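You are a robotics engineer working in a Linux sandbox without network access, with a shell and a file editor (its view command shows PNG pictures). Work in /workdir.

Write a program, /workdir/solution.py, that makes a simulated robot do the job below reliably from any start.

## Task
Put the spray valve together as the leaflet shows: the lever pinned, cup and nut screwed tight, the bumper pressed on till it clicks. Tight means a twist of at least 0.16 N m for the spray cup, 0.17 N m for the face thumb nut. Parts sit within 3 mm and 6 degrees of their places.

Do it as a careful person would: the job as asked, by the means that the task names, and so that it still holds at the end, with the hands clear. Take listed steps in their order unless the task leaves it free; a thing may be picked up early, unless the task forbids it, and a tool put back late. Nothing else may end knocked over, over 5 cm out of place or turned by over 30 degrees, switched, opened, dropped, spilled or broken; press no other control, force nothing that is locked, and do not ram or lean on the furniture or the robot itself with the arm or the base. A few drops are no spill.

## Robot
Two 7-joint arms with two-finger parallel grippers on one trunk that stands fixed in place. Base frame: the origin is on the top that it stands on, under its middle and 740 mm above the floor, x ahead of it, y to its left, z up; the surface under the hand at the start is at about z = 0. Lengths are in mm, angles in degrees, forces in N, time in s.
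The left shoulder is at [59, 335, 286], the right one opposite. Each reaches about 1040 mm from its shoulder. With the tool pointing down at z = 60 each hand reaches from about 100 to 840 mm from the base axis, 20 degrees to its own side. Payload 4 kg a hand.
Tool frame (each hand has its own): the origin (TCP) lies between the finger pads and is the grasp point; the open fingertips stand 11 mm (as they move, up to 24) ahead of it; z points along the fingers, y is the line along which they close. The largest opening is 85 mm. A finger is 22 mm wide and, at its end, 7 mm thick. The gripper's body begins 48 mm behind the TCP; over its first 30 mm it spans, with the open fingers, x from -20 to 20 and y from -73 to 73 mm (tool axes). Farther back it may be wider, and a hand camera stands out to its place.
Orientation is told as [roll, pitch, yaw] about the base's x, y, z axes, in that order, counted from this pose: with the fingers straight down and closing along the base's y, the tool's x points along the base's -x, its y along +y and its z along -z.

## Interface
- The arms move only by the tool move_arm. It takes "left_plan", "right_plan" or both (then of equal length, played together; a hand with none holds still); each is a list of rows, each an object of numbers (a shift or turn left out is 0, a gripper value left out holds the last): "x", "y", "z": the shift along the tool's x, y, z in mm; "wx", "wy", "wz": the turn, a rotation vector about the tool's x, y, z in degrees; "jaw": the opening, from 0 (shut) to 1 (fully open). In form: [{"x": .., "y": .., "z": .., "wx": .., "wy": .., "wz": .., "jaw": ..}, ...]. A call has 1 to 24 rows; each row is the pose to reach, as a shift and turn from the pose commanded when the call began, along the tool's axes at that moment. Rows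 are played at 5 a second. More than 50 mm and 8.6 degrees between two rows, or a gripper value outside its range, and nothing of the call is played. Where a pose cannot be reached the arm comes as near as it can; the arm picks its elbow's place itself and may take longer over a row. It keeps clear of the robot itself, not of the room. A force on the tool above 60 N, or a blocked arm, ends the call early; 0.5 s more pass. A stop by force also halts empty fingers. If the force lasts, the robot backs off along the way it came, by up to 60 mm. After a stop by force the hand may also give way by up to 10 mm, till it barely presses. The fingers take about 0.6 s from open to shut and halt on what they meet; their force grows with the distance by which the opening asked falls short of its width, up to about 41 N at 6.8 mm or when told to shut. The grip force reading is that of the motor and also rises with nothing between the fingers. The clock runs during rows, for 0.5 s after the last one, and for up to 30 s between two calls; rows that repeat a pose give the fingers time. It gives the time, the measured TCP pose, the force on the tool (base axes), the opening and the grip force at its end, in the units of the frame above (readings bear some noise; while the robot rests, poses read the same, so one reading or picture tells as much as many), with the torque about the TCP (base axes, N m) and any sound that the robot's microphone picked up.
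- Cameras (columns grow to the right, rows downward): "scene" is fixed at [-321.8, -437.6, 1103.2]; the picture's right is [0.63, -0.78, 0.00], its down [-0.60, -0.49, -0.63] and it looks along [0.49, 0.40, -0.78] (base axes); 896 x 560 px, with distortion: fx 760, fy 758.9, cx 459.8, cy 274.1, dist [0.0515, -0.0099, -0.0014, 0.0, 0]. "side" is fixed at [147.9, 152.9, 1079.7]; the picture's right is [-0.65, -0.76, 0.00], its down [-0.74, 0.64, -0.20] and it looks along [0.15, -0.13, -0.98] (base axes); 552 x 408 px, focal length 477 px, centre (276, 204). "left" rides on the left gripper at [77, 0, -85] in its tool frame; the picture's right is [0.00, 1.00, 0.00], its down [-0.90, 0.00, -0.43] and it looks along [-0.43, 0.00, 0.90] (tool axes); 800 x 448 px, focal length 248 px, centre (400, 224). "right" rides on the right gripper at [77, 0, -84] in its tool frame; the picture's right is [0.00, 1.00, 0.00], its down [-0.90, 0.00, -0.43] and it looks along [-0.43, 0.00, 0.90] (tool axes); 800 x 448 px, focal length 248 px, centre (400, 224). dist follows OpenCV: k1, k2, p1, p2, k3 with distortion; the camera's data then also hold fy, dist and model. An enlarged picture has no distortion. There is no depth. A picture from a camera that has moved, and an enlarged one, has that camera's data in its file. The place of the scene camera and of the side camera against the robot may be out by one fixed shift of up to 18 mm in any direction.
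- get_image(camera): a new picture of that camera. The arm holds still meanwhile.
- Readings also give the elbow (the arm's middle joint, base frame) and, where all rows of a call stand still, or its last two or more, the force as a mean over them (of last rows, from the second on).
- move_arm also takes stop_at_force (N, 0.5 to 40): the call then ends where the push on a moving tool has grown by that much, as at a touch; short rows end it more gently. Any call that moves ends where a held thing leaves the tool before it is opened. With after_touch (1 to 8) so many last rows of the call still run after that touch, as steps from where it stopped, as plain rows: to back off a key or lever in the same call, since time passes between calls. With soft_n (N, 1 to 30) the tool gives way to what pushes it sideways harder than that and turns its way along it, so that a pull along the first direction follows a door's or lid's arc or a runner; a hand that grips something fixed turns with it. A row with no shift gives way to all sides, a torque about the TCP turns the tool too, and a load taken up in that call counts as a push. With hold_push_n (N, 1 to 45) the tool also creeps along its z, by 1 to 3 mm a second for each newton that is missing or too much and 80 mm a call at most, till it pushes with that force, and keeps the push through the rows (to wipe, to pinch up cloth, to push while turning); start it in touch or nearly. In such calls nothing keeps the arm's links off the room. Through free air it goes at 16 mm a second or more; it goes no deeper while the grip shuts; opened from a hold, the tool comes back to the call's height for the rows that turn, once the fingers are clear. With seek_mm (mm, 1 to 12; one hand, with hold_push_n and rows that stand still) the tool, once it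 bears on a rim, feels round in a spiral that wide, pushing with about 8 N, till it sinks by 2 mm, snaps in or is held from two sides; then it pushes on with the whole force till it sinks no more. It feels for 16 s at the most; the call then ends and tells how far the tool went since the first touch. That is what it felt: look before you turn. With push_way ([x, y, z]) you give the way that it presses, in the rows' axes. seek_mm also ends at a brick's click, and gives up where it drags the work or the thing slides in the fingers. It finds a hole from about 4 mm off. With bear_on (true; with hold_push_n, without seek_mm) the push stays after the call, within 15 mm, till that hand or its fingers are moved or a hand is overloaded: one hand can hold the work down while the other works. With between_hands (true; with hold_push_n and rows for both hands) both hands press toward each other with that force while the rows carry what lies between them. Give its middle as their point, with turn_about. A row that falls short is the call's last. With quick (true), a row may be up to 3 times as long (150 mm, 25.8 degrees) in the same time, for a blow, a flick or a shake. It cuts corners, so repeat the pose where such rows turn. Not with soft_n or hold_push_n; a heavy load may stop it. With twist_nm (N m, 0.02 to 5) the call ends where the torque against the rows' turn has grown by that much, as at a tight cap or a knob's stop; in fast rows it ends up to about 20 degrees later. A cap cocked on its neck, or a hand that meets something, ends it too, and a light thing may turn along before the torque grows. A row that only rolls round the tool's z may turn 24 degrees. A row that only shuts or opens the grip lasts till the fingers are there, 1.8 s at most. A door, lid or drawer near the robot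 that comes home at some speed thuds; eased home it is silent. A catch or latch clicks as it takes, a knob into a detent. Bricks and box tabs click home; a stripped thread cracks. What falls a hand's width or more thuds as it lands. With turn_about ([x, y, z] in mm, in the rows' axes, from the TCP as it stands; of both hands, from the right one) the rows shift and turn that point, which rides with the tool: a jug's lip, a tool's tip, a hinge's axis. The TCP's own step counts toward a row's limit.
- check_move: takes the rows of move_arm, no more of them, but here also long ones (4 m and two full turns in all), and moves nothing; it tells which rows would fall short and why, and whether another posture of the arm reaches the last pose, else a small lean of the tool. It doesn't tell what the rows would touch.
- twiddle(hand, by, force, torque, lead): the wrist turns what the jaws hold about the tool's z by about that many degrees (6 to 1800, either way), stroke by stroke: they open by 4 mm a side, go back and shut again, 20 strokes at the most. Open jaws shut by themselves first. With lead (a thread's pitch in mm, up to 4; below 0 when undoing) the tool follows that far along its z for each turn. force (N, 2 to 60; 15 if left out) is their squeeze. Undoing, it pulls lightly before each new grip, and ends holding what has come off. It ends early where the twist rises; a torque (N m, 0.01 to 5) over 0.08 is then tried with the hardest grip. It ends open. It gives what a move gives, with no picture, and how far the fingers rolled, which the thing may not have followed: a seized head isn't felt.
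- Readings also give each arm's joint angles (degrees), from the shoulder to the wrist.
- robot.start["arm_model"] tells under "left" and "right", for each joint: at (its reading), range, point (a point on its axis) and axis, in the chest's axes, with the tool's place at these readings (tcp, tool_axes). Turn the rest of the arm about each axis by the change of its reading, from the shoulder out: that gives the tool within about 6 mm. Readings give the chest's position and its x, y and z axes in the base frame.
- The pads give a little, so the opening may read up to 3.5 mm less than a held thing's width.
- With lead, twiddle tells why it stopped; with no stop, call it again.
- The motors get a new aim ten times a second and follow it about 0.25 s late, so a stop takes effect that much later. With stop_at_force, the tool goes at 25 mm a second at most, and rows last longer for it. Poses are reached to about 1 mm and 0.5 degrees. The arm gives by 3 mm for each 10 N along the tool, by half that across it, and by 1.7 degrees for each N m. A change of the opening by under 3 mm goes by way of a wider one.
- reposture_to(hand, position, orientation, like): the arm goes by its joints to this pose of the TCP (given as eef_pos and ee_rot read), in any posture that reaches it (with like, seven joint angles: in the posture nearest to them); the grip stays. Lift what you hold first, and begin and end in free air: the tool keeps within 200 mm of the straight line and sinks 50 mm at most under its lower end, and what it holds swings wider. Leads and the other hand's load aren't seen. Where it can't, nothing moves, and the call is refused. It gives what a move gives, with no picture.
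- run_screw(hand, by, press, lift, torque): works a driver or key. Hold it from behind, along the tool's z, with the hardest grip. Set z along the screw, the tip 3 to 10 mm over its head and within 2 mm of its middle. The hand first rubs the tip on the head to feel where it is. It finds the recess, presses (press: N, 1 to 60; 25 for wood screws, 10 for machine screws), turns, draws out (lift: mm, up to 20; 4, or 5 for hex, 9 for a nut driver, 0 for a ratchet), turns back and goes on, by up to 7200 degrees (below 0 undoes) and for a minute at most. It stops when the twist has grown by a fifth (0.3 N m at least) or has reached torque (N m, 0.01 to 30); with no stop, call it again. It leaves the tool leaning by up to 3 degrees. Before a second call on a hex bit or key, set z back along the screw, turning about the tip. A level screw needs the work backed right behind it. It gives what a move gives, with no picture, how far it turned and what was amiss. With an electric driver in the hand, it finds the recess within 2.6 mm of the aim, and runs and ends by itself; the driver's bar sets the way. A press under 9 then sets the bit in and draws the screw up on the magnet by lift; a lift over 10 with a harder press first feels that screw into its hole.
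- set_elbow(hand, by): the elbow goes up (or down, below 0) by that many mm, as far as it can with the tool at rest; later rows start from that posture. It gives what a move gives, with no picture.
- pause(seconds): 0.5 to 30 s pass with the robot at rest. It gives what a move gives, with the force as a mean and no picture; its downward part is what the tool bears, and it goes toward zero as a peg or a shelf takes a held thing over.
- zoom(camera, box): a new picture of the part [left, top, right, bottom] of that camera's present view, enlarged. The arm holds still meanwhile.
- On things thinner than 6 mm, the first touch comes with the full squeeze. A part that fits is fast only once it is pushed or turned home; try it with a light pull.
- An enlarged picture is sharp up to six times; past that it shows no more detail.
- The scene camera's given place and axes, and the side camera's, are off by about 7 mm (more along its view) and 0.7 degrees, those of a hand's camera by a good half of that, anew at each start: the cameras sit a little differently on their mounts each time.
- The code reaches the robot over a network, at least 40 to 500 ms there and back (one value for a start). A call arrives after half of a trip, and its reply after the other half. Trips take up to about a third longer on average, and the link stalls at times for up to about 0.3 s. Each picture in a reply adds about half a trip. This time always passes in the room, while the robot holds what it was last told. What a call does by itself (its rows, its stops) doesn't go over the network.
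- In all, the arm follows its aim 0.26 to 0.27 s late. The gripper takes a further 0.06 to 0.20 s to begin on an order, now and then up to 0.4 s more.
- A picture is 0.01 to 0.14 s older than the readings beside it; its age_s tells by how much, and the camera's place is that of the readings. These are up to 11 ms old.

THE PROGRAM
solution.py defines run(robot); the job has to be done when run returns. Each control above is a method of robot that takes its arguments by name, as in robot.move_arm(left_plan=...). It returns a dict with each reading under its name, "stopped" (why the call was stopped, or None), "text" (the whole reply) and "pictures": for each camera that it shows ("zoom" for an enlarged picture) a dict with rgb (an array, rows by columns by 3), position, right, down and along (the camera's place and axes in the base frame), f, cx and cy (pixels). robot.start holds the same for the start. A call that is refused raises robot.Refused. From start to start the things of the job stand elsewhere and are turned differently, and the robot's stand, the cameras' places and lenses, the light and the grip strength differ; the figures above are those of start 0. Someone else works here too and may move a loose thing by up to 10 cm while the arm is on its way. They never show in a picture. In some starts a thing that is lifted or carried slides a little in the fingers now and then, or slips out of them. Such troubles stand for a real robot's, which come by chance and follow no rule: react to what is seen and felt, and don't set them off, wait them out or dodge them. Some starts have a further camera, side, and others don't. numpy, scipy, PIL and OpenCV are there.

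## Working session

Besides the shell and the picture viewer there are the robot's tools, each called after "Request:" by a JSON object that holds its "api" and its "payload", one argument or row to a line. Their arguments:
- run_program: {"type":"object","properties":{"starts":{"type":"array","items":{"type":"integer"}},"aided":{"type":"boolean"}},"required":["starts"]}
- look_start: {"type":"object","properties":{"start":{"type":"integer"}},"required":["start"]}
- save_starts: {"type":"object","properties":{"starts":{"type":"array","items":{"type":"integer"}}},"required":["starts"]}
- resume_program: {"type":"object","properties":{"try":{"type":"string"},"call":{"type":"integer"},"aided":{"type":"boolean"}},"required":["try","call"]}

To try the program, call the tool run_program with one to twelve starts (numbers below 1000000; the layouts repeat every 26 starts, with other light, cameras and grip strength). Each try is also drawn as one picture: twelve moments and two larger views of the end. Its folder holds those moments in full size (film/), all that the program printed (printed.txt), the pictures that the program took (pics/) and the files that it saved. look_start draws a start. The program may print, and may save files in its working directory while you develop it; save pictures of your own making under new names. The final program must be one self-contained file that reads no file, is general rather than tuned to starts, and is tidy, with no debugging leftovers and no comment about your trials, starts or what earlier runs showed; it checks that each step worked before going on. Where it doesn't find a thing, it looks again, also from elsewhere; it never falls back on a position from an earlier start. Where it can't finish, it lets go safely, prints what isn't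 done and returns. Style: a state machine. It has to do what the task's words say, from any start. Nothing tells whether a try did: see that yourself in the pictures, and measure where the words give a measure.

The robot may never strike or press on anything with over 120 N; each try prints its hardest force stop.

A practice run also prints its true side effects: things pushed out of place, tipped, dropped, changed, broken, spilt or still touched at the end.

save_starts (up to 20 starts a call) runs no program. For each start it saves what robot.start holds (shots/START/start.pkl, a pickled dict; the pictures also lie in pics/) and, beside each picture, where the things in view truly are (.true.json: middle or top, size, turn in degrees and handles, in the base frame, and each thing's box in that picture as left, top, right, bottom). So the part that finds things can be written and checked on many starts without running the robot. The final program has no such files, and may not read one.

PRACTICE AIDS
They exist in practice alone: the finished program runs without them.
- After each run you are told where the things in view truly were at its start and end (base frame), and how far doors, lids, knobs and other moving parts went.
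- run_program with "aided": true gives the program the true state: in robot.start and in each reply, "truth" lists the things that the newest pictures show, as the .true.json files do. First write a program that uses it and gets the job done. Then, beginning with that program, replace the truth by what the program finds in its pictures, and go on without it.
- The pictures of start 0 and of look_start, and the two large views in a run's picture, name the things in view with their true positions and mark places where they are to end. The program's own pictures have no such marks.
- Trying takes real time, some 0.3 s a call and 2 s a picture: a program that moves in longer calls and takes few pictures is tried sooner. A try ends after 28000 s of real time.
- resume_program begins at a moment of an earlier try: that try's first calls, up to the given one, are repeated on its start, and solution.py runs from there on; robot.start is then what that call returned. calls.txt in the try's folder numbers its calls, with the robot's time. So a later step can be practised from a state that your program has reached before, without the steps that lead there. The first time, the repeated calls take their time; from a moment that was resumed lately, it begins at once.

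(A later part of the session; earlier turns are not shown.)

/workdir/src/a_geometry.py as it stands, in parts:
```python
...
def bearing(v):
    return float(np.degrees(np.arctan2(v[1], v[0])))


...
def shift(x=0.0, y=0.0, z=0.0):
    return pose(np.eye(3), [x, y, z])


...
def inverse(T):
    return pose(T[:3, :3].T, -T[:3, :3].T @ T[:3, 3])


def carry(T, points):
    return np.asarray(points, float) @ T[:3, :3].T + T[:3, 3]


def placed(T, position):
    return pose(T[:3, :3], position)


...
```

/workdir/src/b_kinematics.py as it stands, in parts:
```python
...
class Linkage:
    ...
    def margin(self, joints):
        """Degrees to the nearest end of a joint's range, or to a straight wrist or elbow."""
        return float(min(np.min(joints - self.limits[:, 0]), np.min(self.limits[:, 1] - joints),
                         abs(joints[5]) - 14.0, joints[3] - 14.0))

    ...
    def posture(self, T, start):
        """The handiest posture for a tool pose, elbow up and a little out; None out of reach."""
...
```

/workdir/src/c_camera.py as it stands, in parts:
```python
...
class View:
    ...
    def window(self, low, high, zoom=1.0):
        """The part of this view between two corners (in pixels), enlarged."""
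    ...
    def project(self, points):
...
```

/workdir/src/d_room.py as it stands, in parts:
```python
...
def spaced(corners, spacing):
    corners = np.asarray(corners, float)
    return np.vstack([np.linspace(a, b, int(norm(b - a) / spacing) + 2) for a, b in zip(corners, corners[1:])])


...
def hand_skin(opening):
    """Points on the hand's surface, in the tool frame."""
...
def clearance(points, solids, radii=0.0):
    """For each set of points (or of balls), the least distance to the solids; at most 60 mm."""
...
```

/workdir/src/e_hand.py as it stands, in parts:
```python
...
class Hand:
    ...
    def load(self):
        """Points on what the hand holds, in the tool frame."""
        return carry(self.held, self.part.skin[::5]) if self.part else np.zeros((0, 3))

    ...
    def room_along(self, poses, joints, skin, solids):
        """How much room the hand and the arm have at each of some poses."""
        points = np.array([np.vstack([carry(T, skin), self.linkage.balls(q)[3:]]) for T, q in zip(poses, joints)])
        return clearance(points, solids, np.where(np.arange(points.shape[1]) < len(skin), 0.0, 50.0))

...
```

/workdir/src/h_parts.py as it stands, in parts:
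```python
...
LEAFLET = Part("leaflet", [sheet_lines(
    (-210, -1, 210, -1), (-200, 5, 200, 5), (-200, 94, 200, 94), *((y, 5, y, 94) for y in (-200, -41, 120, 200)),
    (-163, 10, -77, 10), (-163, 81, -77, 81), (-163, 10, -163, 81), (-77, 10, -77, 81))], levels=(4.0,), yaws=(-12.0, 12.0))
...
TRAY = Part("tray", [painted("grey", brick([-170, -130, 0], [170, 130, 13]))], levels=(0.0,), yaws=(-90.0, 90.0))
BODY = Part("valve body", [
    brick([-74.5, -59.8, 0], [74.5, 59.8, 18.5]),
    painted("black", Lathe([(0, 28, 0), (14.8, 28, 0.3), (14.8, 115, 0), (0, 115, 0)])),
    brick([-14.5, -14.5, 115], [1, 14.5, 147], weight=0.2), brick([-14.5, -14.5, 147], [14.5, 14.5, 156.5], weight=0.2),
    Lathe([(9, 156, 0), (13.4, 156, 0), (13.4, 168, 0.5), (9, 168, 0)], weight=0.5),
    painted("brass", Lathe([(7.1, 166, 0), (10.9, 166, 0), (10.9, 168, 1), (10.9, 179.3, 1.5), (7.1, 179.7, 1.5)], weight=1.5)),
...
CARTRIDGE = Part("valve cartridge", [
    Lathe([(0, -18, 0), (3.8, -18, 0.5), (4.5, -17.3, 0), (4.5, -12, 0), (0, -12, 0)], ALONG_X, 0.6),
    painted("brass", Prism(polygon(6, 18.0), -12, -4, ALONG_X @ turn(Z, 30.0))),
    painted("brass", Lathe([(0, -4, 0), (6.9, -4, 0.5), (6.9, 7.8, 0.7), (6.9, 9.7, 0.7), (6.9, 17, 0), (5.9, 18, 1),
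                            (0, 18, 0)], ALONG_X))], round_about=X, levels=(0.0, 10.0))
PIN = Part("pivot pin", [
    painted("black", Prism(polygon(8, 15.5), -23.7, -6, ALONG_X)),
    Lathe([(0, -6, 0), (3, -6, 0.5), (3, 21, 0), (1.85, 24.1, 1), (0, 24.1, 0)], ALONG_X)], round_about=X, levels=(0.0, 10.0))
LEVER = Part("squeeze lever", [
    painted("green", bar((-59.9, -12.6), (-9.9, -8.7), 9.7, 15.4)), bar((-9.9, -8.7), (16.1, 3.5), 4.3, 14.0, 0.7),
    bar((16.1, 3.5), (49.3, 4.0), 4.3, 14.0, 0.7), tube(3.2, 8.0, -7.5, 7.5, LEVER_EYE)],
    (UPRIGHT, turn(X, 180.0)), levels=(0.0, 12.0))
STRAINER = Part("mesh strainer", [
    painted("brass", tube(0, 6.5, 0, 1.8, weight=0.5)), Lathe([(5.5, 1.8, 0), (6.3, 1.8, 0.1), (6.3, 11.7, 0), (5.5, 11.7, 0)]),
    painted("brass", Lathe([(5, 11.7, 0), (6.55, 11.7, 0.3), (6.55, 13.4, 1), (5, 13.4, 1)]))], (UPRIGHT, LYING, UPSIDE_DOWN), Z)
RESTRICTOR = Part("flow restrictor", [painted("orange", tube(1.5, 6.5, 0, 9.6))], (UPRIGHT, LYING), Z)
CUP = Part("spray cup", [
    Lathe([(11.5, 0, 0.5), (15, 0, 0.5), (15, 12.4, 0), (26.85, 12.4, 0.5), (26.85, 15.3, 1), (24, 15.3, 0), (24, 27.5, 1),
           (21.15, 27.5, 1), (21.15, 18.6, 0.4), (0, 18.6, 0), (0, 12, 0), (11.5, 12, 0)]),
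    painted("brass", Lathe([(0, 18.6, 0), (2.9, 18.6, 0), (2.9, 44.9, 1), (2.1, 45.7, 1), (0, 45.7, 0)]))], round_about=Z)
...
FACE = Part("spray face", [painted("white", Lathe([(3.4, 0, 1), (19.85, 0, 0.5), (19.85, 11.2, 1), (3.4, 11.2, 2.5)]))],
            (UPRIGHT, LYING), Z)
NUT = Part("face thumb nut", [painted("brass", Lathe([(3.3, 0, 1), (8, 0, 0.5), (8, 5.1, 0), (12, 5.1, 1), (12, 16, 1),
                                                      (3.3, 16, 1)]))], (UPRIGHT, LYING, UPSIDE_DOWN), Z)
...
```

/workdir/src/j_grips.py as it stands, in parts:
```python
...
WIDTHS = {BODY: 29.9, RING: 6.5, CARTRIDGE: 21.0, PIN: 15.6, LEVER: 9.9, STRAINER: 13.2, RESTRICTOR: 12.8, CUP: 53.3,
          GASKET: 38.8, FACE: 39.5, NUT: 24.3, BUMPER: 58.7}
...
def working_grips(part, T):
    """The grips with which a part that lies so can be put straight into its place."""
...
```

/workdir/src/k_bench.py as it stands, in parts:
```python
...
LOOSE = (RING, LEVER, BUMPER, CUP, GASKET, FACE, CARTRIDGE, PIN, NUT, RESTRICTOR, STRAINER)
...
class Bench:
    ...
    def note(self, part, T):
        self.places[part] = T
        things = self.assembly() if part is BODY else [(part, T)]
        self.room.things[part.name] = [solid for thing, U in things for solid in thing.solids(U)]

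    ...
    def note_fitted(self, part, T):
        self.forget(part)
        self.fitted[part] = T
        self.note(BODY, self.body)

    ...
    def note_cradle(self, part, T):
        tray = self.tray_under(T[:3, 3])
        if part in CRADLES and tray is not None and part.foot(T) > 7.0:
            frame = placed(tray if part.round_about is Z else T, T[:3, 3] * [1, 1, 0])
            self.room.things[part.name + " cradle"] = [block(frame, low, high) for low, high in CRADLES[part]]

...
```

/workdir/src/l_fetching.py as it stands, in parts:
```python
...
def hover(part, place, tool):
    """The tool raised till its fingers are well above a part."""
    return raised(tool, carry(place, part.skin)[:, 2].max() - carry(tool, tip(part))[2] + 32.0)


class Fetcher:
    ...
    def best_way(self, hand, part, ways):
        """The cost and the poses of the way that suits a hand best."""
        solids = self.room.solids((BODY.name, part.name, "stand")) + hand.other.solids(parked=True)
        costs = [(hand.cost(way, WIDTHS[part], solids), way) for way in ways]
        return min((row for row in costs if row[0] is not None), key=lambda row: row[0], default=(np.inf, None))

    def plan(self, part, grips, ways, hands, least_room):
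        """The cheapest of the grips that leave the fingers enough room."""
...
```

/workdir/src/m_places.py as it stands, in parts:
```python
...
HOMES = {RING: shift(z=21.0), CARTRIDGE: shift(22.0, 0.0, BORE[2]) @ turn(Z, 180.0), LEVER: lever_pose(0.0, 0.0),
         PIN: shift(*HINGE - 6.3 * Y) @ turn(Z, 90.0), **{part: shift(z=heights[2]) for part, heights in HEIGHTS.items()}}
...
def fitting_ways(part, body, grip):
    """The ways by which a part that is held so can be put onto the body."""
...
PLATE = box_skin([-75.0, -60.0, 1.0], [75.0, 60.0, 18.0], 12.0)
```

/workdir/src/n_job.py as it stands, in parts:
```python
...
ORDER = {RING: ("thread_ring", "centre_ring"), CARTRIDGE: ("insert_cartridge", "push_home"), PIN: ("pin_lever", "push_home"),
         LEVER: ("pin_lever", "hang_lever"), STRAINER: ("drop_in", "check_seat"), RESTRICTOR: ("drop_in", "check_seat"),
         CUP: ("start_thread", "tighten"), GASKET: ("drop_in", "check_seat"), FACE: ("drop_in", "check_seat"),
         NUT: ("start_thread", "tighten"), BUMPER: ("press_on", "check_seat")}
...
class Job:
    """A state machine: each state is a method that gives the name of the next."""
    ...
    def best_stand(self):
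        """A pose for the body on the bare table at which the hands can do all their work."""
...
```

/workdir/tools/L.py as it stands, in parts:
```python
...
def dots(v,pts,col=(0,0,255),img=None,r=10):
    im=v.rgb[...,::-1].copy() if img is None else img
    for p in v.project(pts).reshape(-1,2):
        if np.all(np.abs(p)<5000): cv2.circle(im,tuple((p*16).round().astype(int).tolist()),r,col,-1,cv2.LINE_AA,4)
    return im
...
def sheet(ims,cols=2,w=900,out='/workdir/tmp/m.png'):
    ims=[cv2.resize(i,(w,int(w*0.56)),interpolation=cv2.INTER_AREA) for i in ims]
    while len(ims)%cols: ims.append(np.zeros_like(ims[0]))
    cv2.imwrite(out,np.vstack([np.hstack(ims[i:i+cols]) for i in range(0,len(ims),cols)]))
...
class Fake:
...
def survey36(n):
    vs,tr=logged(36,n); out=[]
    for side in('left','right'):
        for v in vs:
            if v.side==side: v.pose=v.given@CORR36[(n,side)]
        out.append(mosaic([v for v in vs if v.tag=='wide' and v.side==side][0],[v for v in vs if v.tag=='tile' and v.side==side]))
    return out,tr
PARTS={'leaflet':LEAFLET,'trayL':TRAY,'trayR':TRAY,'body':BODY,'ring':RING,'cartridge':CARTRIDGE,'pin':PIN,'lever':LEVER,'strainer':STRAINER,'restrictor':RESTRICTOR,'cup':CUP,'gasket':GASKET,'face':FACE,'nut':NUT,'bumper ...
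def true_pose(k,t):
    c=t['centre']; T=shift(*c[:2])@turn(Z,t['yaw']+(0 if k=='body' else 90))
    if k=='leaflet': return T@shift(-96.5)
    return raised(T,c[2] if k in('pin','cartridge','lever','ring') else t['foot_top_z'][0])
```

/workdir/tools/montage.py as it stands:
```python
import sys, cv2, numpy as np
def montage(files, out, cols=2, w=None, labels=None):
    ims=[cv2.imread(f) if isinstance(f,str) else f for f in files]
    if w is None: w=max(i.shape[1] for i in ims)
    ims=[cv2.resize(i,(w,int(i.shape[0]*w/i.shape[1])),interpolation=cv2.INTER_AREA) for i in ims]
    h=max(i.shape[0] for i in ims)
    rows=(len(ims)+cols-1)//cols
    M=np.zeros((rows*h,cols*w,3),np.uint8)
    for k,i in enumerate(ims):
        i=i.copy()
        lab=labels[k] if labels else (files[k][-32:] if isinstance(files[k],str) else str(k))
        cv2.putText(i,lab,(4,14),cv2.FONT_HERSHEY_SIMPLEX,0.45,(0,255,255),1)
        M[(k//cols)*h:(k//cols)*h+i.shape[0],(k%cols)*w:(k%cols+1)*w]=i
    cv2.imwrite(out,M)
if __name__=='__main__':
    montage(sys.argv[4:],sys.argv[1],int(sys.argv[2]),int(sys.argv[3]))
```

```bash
        for hand in (self.worker, self.worker.other):
            hand.make_way()

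    def recover(self):
        self.clear_hands()
        return "survey"

    def finish(self):
        self.clear_hands()
        print("The spray valve is put together.")
        return "end"

    def give_up(self):
        print("Not done: " + ", ".join(part.name for part in ORDER if part not in self.done))
        self.clear_hands()
        for hand in self.hands:
            if hand.part:
                self.fetcher.put_down(hand)
                hand.make_way()
        return "end"


def run(robot):
    Job(robot).run()
E
python - <<'E'
s=open('/workdir/src/n_job.py').read()
s=s.replace('''                view = View.unaided(hand.zoom([215, 240, 585, 447]))
                correction, support = mount_error(view)
''','''                correction, support = mount_error(hand.zoom([215, 240, 585, 447]))
''')
open('/workdir/src/n_job.py','w').write(s)
s=open('/workdir/src/g_fitting.py').read()
s=s.replace('''    tool = view.given @ inverse(MOUNT)
    frame''','''    view.pose, view.opening, tool = view.given, None, view.given @ inverse(MOUNT)
    frame''')
open('/workdir/src/g_fitting.py','w').write(s)
E
cp tools/dev.py tools/dev_old.py
cat > tools/dev.py <<'E'


# ---- development aids (not part of the final program)
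import time as _time, pickle as _pickle, os as _os, json as _json
np.set_printoptions(suppress=True, precision=2, linewidth=220)
TRUTH, _count, _job = {}, [0], [None]
_plain_call = Link.call
_ALL = {p.name: p for p in (LEAFLET, TRAY, BODY, HEAD, *LOOSE)}


def _note_truth(reply):
    for t in reply.get("truth") or []:
        TRUTH[t["name"].split()[-1]] = dict(t, at=_count[0])


def _f(v, d=1):
    return "[" + ",".join("%.*f" % (d, x) for x in v) + "]"


def _logged_call(self, name, **arguments):
    t0 = _time.time()
    _count[0] += 1
    try:
        reply = _plain_call(self, name, **arguments)
    except self.robot.Refused as e:
        print("#%d %s REFUSED %s" % (_count[0], name, str(e)[:200]))
        raise
    _note_truth(reply)
    side = arguments.get("hand") or arguments.get("camera") or ("left" if "left_plan" in arguments else "right")
    opts = " ".join("%s=%s" % (k[:9], _f(v) if isinstance(v, list) else v) for k, v in arguments.items() if not k.endswith("_plan") and k not in ("hand", "camera", "like", "box", "position", "orientation"))
    if name in ("get_image", "zoom"):
        print("#%d %s %s" % (_count[0], name, side))
    else:
        r = self.readings
        n = len(arguments.get(side + "_plan", []))
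        print("#%d %s %s%s %s p=%s r=%s F=%s w=%.1f q=%s t=%.0f (%.0fs)%s" % (
            _count[0], name.replace("move_arm", "mv").replace("reposture_to", "rp"), side[0], n or "", opts, _f(r[side + "_eef_pos"]), _f(r[side + "_ee_rot"], 0), _f(r[side + "_contact_force"]),
            r[side + "_gripper_width"], _f(r[side + "_joint angles"], 0), r["time_s"], _time.time() - t0,
            " STOP: %s" % reply["stopped"].split("; the commanded")[0][:150] if reply["stopped"] else ""))
        known = ("time_s", "left_", "right_", "chest", "left joints", "right joints", "truth", "stops so far", "stopped")
        extra = [l for l in reply["text"].split("\n") if l.strip() and not l.startswith(known)]
        if extra: print("    TEXT:", " | ".join(extra)[:400])
    return reply


Link.call = _logged_call
_plain_sighting = Sighting.__init__
_plain_zoom = Hand.zoom


def _zoom(self, box):
    view = _plain_zoom(self, box)
    view.number, view.side = _count[0], self.side
    return view


Hand.zoom = _zoom


def _sighting(self, part, T, views, spans, frame=None, scenery=(), *more, **named):
    t0 = _time.process_time()
    _plain_sighting(self, part, T, views, spans, frame, scenery, *more, **named)
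    key = "body" if part is HEAD else part.name.split()[-1]
    t = TRUTH.get(key)
    note = ""
    if t and t["at"] >= views[0].number:
        c = self.pose[:3, 3] + 90 * Z if key == "body" else part.centre(self.pose)
        note = " err=%s tilt=%s" % (_f(c - t["centre"]), t["tilt"])
        if key == "body": note += " dyaw=%.1f" % wrap(bearing(self.pose[:3, 0]) - t["yaw"])
    d = inverse(T) @ self.pose
    print("  SEE %s %s sp=%s sup=%.2f merit=%.2f moved=%s/%s%s (%.1fs)" % (key, [v.number for v in views], _f(spans, 0), self.support, self.merit, _f(part.centre(self.pose) - part.centre(T)), _f(turn_vector(d)), note, _time.process_time() - t0))
    with open("sights.pkl", "ab") as f:
        _pickle.dump(dict(part=part.name, start=T, pose=self.pose, spans=spans, frame=frame, merit=self.merit, truth=t,
                          views=[(v.number, v.side, v.pose, v.opening) for v in views],
                          scenery=[(next((p.name for p in _ALL.values() if p.shape is s), "finger"), U) for s, U in scenery]), f)


Sighting.__init__ = _sighting
_plain_find = Bench.find_part


def _find_part(self, survey, part, known):
    merit, T = _plain_find(self, survey, part, known)
    t = TRUTH.get(part.name.split()[-1])
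    if merit < 0.35 or t and T is not None and norm(part.centre(T)[:2] - t["centre"][:2]) > 4:
        print("  FIND %s %.2f %s truth %s" % (part.name, merit, None if T is None else _f(part.centre(T), 0), t and (t["centre"], t["tilt"])))
    return merit, T


Bench.find_part = _find_part
_plain_plan = Fetcher.plan


def _plan(self, part, *a):
    t0 = _time.process_time()
    p = _plain_plan(self, part, *a)
    print("  PLAN %s %s cost=%.0f cam=%.0f open=%.0f tcp=%s (%.1fs)" % (part.name, p.hand.side, p.cost, bearing((p.place @ p.grip)[:3, 0]), p.opening, _f((p.place @ p.grip)[:3, 3]), _time.process_time() - t0))
    return p


Fetcher.plan = _plan
_plain_enter = Job.enter


def _enter(self, state):
    if state != "choose":
        b = self.bench
        name = lambda p: p and p.name
        _pickle.dump(dict(state=state, part=name(self.part), done=[p.name for p in self.done], worker=self.worker.side, holder=self.holder and self.holder.side,
                          hands=[(h.correction, h.bias, h.aim, name(h.part), h.held, h.width, h.way_out) for h in self.hands],
                          fixtures=[(p.name, T) for p, T in b.fixtures], places={p.name: T for p, T in b.places.items()},
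                          fitted={p.name: T for p, T in b.fitted.items()}, things={k: [(s.inverse, s.half) for s in v] for k, v in self.room.things.items()},
                          start=_START[0], count=_count[0]), open("state_%d.pkl" % _count[0], "wb"))
        line = ""
        if "body" in TRUTH and b.fitted:
            t = TRUTH["body"]
            B = shift(*t["centre"][:2]) @ turn(Z, t["yaw"])
            line = " ".join("%s%s/%d" % (k[:4], _f(carry(inverse(B), TRUTH[k]["centre"]), 0), TRUTH[k]["tilt"]) for k in [p.name.split()[-1] for p in b.fitted][-2:] if k in TRUTH)
        print("STATE %s %s call=%d t=%.0f real=%.0f %s" % (state, name(self.part), _count[0], self.link.readings["time_s"], _time.time() - _T0[0], line))
    if _STOP[0] and _STOP[0](self, state):
        return "end"
    return _plain_enter(self, state)


Job.enter = _enter
_START, _T0, _STOP = [None], [0.0], [None]


def run(robot):
    _T0[0] = _time.time()
    conf = _json.load(open("/workdir/tmp/conf.json"))
    if conf.get("stop"):
        _STOP[0] = eval("lambda job, state: " + conf["stop"])
    if "arm_model" in robot.start and robot.start["time_s"] < 1.0:
        _START[0] = {"arm_model": robot.start["arm_model"], "chest position": robot.start["chest position"]}
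        _note_truth(robot.start)
        return Job(robot).run()
    s = _pickle.load(open(conf["resume"], "rb"))
    _START[0], _count[0] = s["start"], s["count"]
    robot.start = {**robot.start, **s["start"], "pictures": _pickle.load(open("/workdir/shots/0/start.pkl", "rb"))["pictures"]}
    job = Job(robot)
    hand = {h.side: h for h in job.hands}
    job.part, job.done, job.worker, job.holder = _ALL.get(s["part"]), {_ALL[n] for n in s["done"]}, hand[s["worker"]], hand.get(s["holder"])
    for h, row in zip(job.hands, s["hands"]):
        h.correction, h.bias, h.aim, name, h.held, h.width, h.way_out = row
        h.part = _ALL.get(name)
    b = job.bench
    b.fixtures = [(_ALL[n], T) for n, T in s["fixtures"]]
    b.places, b.fitted = ({_ALL[n]: T for n, T in s[k].items()} for k in ("places", "fitted"))
    job.room.things = {k: [Solid(inverse(i), *half) for i, half in v] for k, v in s["things"].items()}
    job.run(conf.get("state") or s["state"])
E
cat > tools/mk.sh <<'E'
#!/bin/bash
# usage: mk.sh [stop expression] [resume pickle] [state] -> solution.py made of src + dev
cd /workdir; cat src/[a-z]_*.py tools/dev.py > solution.py; python -m py_compile solution.py
python -c "import json,sys; a=sys.argv[1:]+['']*3; json.dump({'stop':a[0],'resume':a[1] and '/workdir/'+a[1],'state':a[2]},open('/workdir/tmp/conf.json','w'))" "$@"
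E
sed -i "s#/workdir/tools/dev.py#/workdir/tools/dev_old.py#" tools/L.py
tools/mk.sh; python -c "import pyflakes" 2>&1; python solution.py && echo ok
```

```text
Traceback (most recent call last):
  File "<string>", line 1, in <module>
    import pyflakes
ModuleNotFoundError: No module named 'pyflakes'
ok
```

```bash
cd /workdir; cat > tmp/plan.py <<'E'
import sys; sys.path.insert(0,'/workdir/tools')
from L import *
import time
def mkjob(n):
    rb=Fake(); rb.start=pickle.load(open('/workdir/shots/%d/start.pkl'%n,'rb'))
    job=Job(rb); tr={}
    for f in glob.glob('/workdir/shots/%d/pics/*.true.json'%n):
        for t in json.load(open(f))['things']:
            k=t['name'].split()[-1]
            if k=='tray': k='trayL' if t['size'][2]>15 else 'trayR'
            tr[k]=t
    if 'trayL' not in tr: tr['trayL']=dict(tr['trayR'],centre=[tr['ring']['centre'][0]-30,tr['ring']['centre'][1]-60,0],yaw=tr['pin']['yaw'])
    b=job.bench
    for k,t in tr.items():
        T=true_pose(k,t); p=PARTS[k]
        if p in (LEAFLET,TRAY):
            T=placed(T,T[:3,3]*[1,1,0]); b.fixtures.append((p,T)); job.room.things[k]=(leaflet_solids if p is LEAFLET else tray_solids)(T)
        else: b.note(p,T)
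    for p,T in b.places.items(): b.note_cradle(p,T)
    return job
if __name__=='__main__':
  for n in map(int,sys.argv[1:]):
    job=mkjob(n); b=job.bench; t0=time.time()
    goal=job.best_stand()
    s='%d stand (%d,%d,%d) %.1fs '%(n,goal[0,3],goal[1,3],bearing(goal[:3,0]),time.time()-t0)
    s+=str([p.name for p in LOOSE if clearance(carry(goal,PLATE),job.room.things[p.name])<12])
    solids=job.room.solids(("table",BODY.name))
    for p in (BODY,*ORDER):
        t0=time.time()
        ways=functools.partial(carrying_ways,b.body,goal,solids=solids) if p is BODY else functools.partial(fitting_ways,p,b.body)
        hands=[job.hands[1]] if p is LEVER else [job.hands[0]] if p is PIN else job.hands
        try:
            pl=job.fetcher.plan(p,working_grips,ways,hands,1.0)
            s+=' %s:%s%.0f/%.0fs'%(p.name.split()[-1][:4],pl.hand.side[0],pl.cost,time.time()-t0)
            if p is BODY:
                w=job.fetcher.best_way(pl.hand,BODY,ways(pl.grip))[1]; s+='(lift %.0f)'%(w[0][2,3]-150)
        except NoGrip: s+=' %s:NONE/%.0fs'%(p.name.split()[-1][:4],time.time()-t0)
        if p is BODY: b.note(BODY,goal)
        else: b.note_fitted(p,HOMES[p])
    print(s,flush=True)
E
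export OMP_NUM_THREADS=1; (python tmp/plan.py 0 1 2 3 4 5 6 > tmp/p1.txt 2>&1 & python tmp/plan.py 7 8 9 10 11 12 > tmp/p2.txt 2>&1; wait); cat tmp/p1.txt tmp/p2.txt
```

```text
0 stand (320,160,0) 30.0s [] body:l14/1s(lift 15) ring:l13/1s cart:NONE/0s pin:l97/0s leve:r89/0s stra:l10/2s rest:l9/3s cup:l40/3s gask:l14/2s face:l14/3s nut:r22/1s bump:l13/1s
1 stand (280,-20,0) 12.5s [] body:l29/2s(lift 51) ring:r67/2s cart:l13/0s pin:NONE/0s leve:NONE/0s stra:NONE/22s rest:r93/6s cup:r11/2s gask:r50/2s face:l9/1s nut:NONE/0s bump:l9/3s
2 stand (240,140,0) 8.4s [] body:r32/1s(lift 51) ring:l45/1s cart:NONE/1s pin:NONE/0s leve:NONE/0s stra:NONE/9s rest:r20/3s cup:r36/4s gask:l21/2s face:r9/4s nut:NONE/0s bump:r24/2s
3 stand (360,20,0) 10.5s [] body:l10/1s(lift 51) ring:l11/1s cart:r94/0s pin:l104/0s leve:r107/0s stra:r14/3s rest:r15/4s cup:r10/2s gask:l16/3s face:l17/2s nut:r15/1s bump:r16/3s
4 stand (300,200,0) 8.0s [] body:r22/1s(lift 15) ring:l18/1s cart:NONE/0s pin:NONE/0s leve:r107/0s stra:NONE/14s rest:r11/3s cup:r80/5s gask:l17/2s face:l40/3s nut:r12/2s bump:l10/3s
5 stand (360,0,0) 11.5s [] body:l10/1s(lift 15) ring:l34/1s cart:l30/0s pin:NONE/0s leve:r94/0s stra:l14/3s rest:NONE/2s cup:NONE/4s gask:r38/2s face:l8/2s nut:l32/1s bump:r14/2s
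6 stand (280,80,0) 13.5s [] body:r14/1s(lift 15) ring:l38/1s cart:r59/0s pin:NONE/0s leve:NONE/0s stra:l10/1s rest:NONE/2s cup:NONE/2s gask:l15/2s face:r9/4s nut:r15/2s bump:l11/3s
7 stand (280,0,0) 14.5s [] body:l22/1s(lift 31) ring:l82/2s cart:NONE/1s pin:NONE/0s leve:NONE/0s stra:r14/3s rest:r13/4s cup:r46/3s gask:r61/3s face:l17/4s nut:NONE/1s bump:r12/3s
8 stand (360,40,0) 10.6s ['rubber bumper'] body:l23/1s(lift 51) ring:l17/1s cart:l104/1s pin:NONE/0s leve:r113/0s stra:r16/2s rest:l6/1s cup:l31/6s gask:r27/1s face:r9/4s nut:r11/2s bump:NONE/1s
9 stand (340,100,0) 23.8s [] body:r24/1s(lift 15) ring:l27/1s cart:NONE/1s pin:NONE/0s leve:r111/0s stra:l9/3s rest:l78/6s cup:r12/2s gask:r36/2s face:l10/4s nut:r22/2s bump:l100/2s
10 stand (360,60,0) 21.1s [] body:l7/1s(lift 15) ring:l20/1s cart:r95/0s pin:NONE/0s leve:r111/0s stra:r105/6s rest:r14/4s cup:l34/4s gask:l11/3s face:NONE/4s nut:r13/2s bump:l30/1s
11 stand (340,100,0) 17.8s [] body:r25/1s(lift 15) ring:l26/1s cart:l29/0s pin:NONE/0s leve:r105/0s stra:NONE/3s rest:r10/2s cup:l33/2s gask:l13/2s face:r9/1s nut:r9/2s bump:l9/3s
12 stand (400,160,0) 8.7s [] body:l17/1s(lift 15) ring:l39/1s cart:NONE/0s pin:l82/0s leve:r121/0s stra:r16/2s rest:r16/4s cup:l57/2s gask:l9/2s face:l11/3s nut:r13/1s bump:r19/2s
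```

```bash
cd /workdir; cat > tmp/why.py <<'E'
import sys; sys.path.insert(0,'/workdir/tmp')
from plan import *
def why(job,hand,poses,opening,without):
    ps=[hand.linkage.posture(poses[0],hand.joints)]
    for T in poses[1:]:
        if ps[-1] is not None: ps.append(hand.linkage.posture(T,ps[-1]))
    if ps[-1] is None: return 'unreach'
    skin=hand_skin(opening); skin=skin[skin[:,2]<-30]
    things={k:v for k,v in job.room.things.items() if k not in without}; things['other']=hand.other.solids(True)
    r=sorted((hand.room_along(poses,ps,skin,v).min(),k) for k,v in things.items())[0]
    return 'jump %.0f margins %s q %s room %.0f %s'%(np.abs(np.diff(ps,axis=0)).max(initial=0),[int(hand.linkage.margin(q)) for q in ps],ps[-1].astype(int),*r)
def fingerroom(job,part,tool,opening):
    skin=np.vstack([hand_skin(opening),hand_skin(WIDTHS[part])]); tips=carry(tool,skin[skin[:,2]>-60])
    return ['%.1f %s'%x for x in sorted((float(clearance(tips,v)),k) for k,v in job.room.things.items() if k!=part.name)[:2]]
if __name__=='__main__':
  for n,xy in ((0,(320,160)),(1,(280,-20)),(2,(240,140)),(9,(340,100))):
    job=mkjob(n); b=job.bench; b.note(BODY,shift(*xy)); L,R=job.hands
    for p in (CARTRIDGE,PIN,LEVER):
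        pen,T,Q,op=working_grips(p,b.places[p])[0]
        for h in ([R] if p is LEVER else [L]):
            print(n,p.name,h.side,'fingers',fingerroom(job,p,T@Q,op),'\n   pick',why(job,h,[hover(p,T,T@Q),T@Q],op,(p.name,)),'\n   use',why(job,h,fitting_ways(p,b.body,Q)[0],WIDTHS[p],(p.name,BODY.name)))
E
python tmp/why.py
```

```text
0 valve cartridge left fingers ['-0.5 valve cartridge cradle', '2.7 trayL'] 
   pick jump 10 margins [4, 3] q [  0  49 -40 141  73  61 160] room 35 trayL 
   use jump 9 margins [20, 21, 21] q [  6  44 -21  86   0  83 153] room 60 face gasket
0 pivot pin left fingers ['-5.2 pivot pin cradle', '8.5 trayL'] 
   pick jump 15 margins [12, 7] q [-17  32  27 134 -44  21  84] room 59 valve cartridge 
   use jump 8 margins [37, 30] q [  65   19   41  114  -16   51 -104] room 60 face gasket
0 squeeze lever right fingers ['2.0 squeeze lever cradle', '10.0 trayR'] 
   pick jump 8 margins [20, 13] q [ 61  35  25 123 -33  27  -4] room 60 face gasket 
   use jump 28 margins [43, 38, 21, 22] q [   8   62  -33  122 -135   42 -143] room 60 face gasket
1 valve cartridge left fingers ['-0.5 valve cartridge cradle', '2.7 trayL'] 
   pick jump 5 margins [20, 22] q [ 34  60 -54 112  48  78 152] room 13 valve body 
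   use jump 9 margins [28, 33, 32] q [ 27  49 -19  74  -8  84 139] room 60 face gasket
1 pivot pin left fingers ['-5.2 pivot pin cradle', '8.5 trayL'] 
   pick jump 57 margins [-6, -10] q [ 48  29  29 155 -96  14  76] room 57 flow restrictor 
   use jump 8 margins [5, 8] q [ 12  53 -82  96  53  80 166] room 60 face gasket
1 squeeze lever right fingers ['2.0 squeeze lever cradle', '10.0 trayR'] 
   pick jump 38 margins [-1, -4] q [ 19  29  30 149 -73  15  84] room 60 face gasket 
   use jump 28 margins [32, 25, 5, 5] q [ -10   60  -16  139 -108   55 -141] room 38 spray cup
2 valve cartridge left fingers ['-0.5 valve cartridge cradle', '2.7 trayL'] 
   pick jump 9 margins [5, 5] q [ 43  43 -22 139  45  43 160] room -4 valve body 
   use jump 8 margins [24, 25, 25] q [  8  37 -24 101  -3  74 149] room 60 face gasket
2 pivot pin left fingers ['-5.2 pivot pin cradle', '8.5 trayL'] 
   pick jump 72 margins [-10, -14] q [  -8   30   28  159 -113   15  148] room 42 trunk 
   use jump 8 margins [29, 22] q [  89   15   54  122  -16   49 -115] room 60 face gasket
2 squeeze lever right fingers ['2.0 squeeze lever cradle', '10.0 trayR'] 
   pick jump 36 margins [0, -3] q [ 63  29  30 148 -71  15  38] room 52 spray cup 
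   use jump 31 margins [29, 23, 8, 8] q [  25   59  -16  136 -140   65 -144] room 58 spray face
9 valve cartridge left fingers ['-0.5 valve cartridge cradle', '2.7 trayL'] 
   pick jump 6 margins [20, 23] q [  7  68 -68 121  63  91 151] room -4 valve body 
   use jump 10 margins [24, 25, 25] q [ 13  48 -19  76  -2  87 149] room 60 face gasket
9 pivot pin left fingers ['-5.2 pivot pin cradle', '8.5 trayL'] 
   pick jump 27 margins [3, 0] q [ 16  30  29 144 -61  16  69] room 59 valve cartridge 
   use jump 8 margins [46, 39] q [  62   24   33  105  -16   54 -112] room 60 face gasket
9 squeeze lever right fingers ['2.0 squeeze lever cradle', '10.0 trayR'] 
   pick jump 17 margins [9, 5] q [ 40  31  28 137 -47  19  35] room 60 face gasket 
   use jump 26 margins [42, 38, 20, 20] q [  -1   62  -33  124 -123   40 -147] room 52 mesh strainer
```

```bash
cd /workdir; cat > tmp/why2.py <<'E'
import sys; sys.path.insert(0,'/workdir/tmp')
from why import *
job=mkjob(1); b=job.bench; b.note(BODY,shift(280,-20)); L,R=job.hands
Q=working_grips(NUT,b.places[NUT])[0][2]
for w in fitting_ways(NUT,b.body,Q)[::2]: print(why(job,R,w,24,(NUT.name,BODY.name)))
for n,p in ((1,NUT),(2,NUT),(7,NUT),(1,STRAINER),(4,STRAINER),(5,RESTRICTOR),(5,CUP),(6,CUP),(10,FACE),(11,STRAINER)):
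    job=mkjob(n); b=job.bench; L,R=job.hands
    gs=working_grips(p,b.places[p]); print(n,p.name,b.places[p][:3,3])
    rs=sorted(((float(fingerroom(job,p,T@Q,op)[0].split()[0]),k) for k,(pen,T,Q,op) in list(enumerate(gs))[::7]),reverse=True)
    pen,T,Q,op=gs[rs[0][1]]
    print('   ',fingerroom(job,p,T@Q,op),[why(job,h,[hover(p,T,T@Q),T@Q],op,(p.name,)) for h in job.hands])
E
python tmp/why2.py
```

```text
jump 215 margins [45, 41, 41, 32, 41] q [ 20  17 -44 103  13  64  50] room 60 face gasket
jump 215 margins [44, 41, 41, 34, 32] q [  1  45 -95 103  45  84  75] room 60 face gasket
jump 80 margins [44, 41, 41, 41, 14] q [  89   17   44  103  -13   64 -160] room 60 face gasket
jump 66 margins [40, 41, 41, 41, 41] q [  89   17   44  103  -13   64 -100] room 60 face gasket
jump 65 margins [26, 29, 41, 41, 41] q [ 89  17  44 103 -13  64 -40] room 60 face gasket
jump 230 margins [45, 41, 32, 41, 41] q [ 54  13   0 103   0  63   5] room 60 face gasket
1 face thumb nut [ 476. -498.    4.]
    ['0.5 trayR', '14.5 table'] ['unreach', 'jump 5 margins [28, 23] q [ -7  42  22 105 -25  37 -86] room 60 face gasket']
2 face thumb nut [ 373. -346.    4.]
    ['0.5 trayR', '14.5 table'] ['unreach', 'jump 10 margins [15, 13] q [-37  40 -49 131  58  34 149] room 60 face gasket']
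7 face thumb nut [ 251. -448.    4.]
    ['0.5 trayR', '14.5 table'] ['unreach', 'jump 11 margins [0, -7] q [-31  27   0 146   0   6 -84] room 59 trayR']
1 mesh strainer [295. 397.   0.]
    ['9.0 table', '43.0 trayL'] ['jump 25 margins [2, 0] q [  5  31  28 144 -64  16  81] room 56 trayL', 'unreach']
4 mesh strainer [167. 433.   4.]
    ['9.0 trayL', '12.1 pivot pin cradle'] ['jump 52 margins [-11, -14] q [-76  36 -51 159  98  28  88] room 1 trunk', 'unreach']
5 flow restrictor [537. 307.   0.]
    ['-0.7 trayL', '5.5 table'] ['jump 5 margins [30, 26] q [ 15  45  21  98 -23  40   1] room 49 trayL', 'unreach']
5 spray cup [ 168. -311.    0.]
    ['10.5 table', '29.5 trunk'] ['jump 8 margins [38, 41] q [  73   62  -16   55   16   63 -102] room -5 trunk', 'jump 106 margins [-15, -25] q [ -14   47  -58  170  112   43 -140] room -5 trunk']
6 spray cup [ 195. -270.    4.]
    ['5.2 trayR', '13.2 table'] ['jump 8 margins [49, 44] q [ 69  57 -17  66  17  58  79] room -11 trunk', 'jump 83 margins [-9, -16] q [ -7  37 -49 161 104  28  49] room -11 trunk']
10 spray face [ 310. -359.    0.]
    ['7.0 table', '18.2 trayR'] ['unreach', 'jump 22 margins [4, 2] q [-27  32 -28 142  61  16  59] room 48 trayR']
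11 mesh strainer [291. 237.   4.]
    ['-1.0 trayL', '13.0 table'] ['jump 22 margins [3, 1] q [ 42  30  29 143 -58  17 107] room 41 valve body', 'jump 4 margins [48, 44] q [  76   57   17   65  -17   58 -124] room 41 valve body']
```

```bash
cd /workdir; cat > tmp/rim.py <<'E'
import sys; sys.path.insert(0,'/workdir/tools')
from L import *
ims=[]
for n,k,tray,vi in ((5,'restrictor','trayL',0),(11,'strainer','trayL',0),(2,'nut','trayR',1),(7,'nut','trayR',1)):
    vs,tr=survey36(n); v=vs[vi]; c=np.array(tr[k]['centre'],float); T=true_pose(tray,tr[tray]); T[2,3]=0
    print(n,k,carry(inverse(T),c),tr[tray]['size'],tr[tray]['foot_top_z'],v.eye)
    px=v.project(c); w=v.window(px-[70,40],px+[70,40],6)
    im=w.rgb[...,::-1].copy()
    for (a,b_,z),col in (((170,130,13),(0,0,255)),((165,125,13),(0,255,0))):
        P=spaced([(a,b_,z),(-a,b_,z),(-a,-b_,z),(a,-b_,z),(a,b_,z)],5); dots(w,carry(T,P),col,im,25)
    ims.append(im)
sheet(ims,2,600)
E
python tmp/rim.py
```

```text
5 restrictor [175.06 -21.8    5.  ] [260.0, 340.0, 18.0] [0.0, 18.0] [229.5  226.4  554.36]
11 strainer [ -99. -118.   11.] [260.0, 340.0, 18.0] [0.0, 18.0] [219.71 228.26 563.35]
2 nut [  83. -111.   12.] [260.0, 340.0, 14.0] [0.0, 14.0] [ 229.09 -229.4   547.43]
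7 nut [ -89. -113.   12.] [260.0, 340.0, 14.0] [0.0, 14.0] [ 218.74 -231.34  562.22]
```

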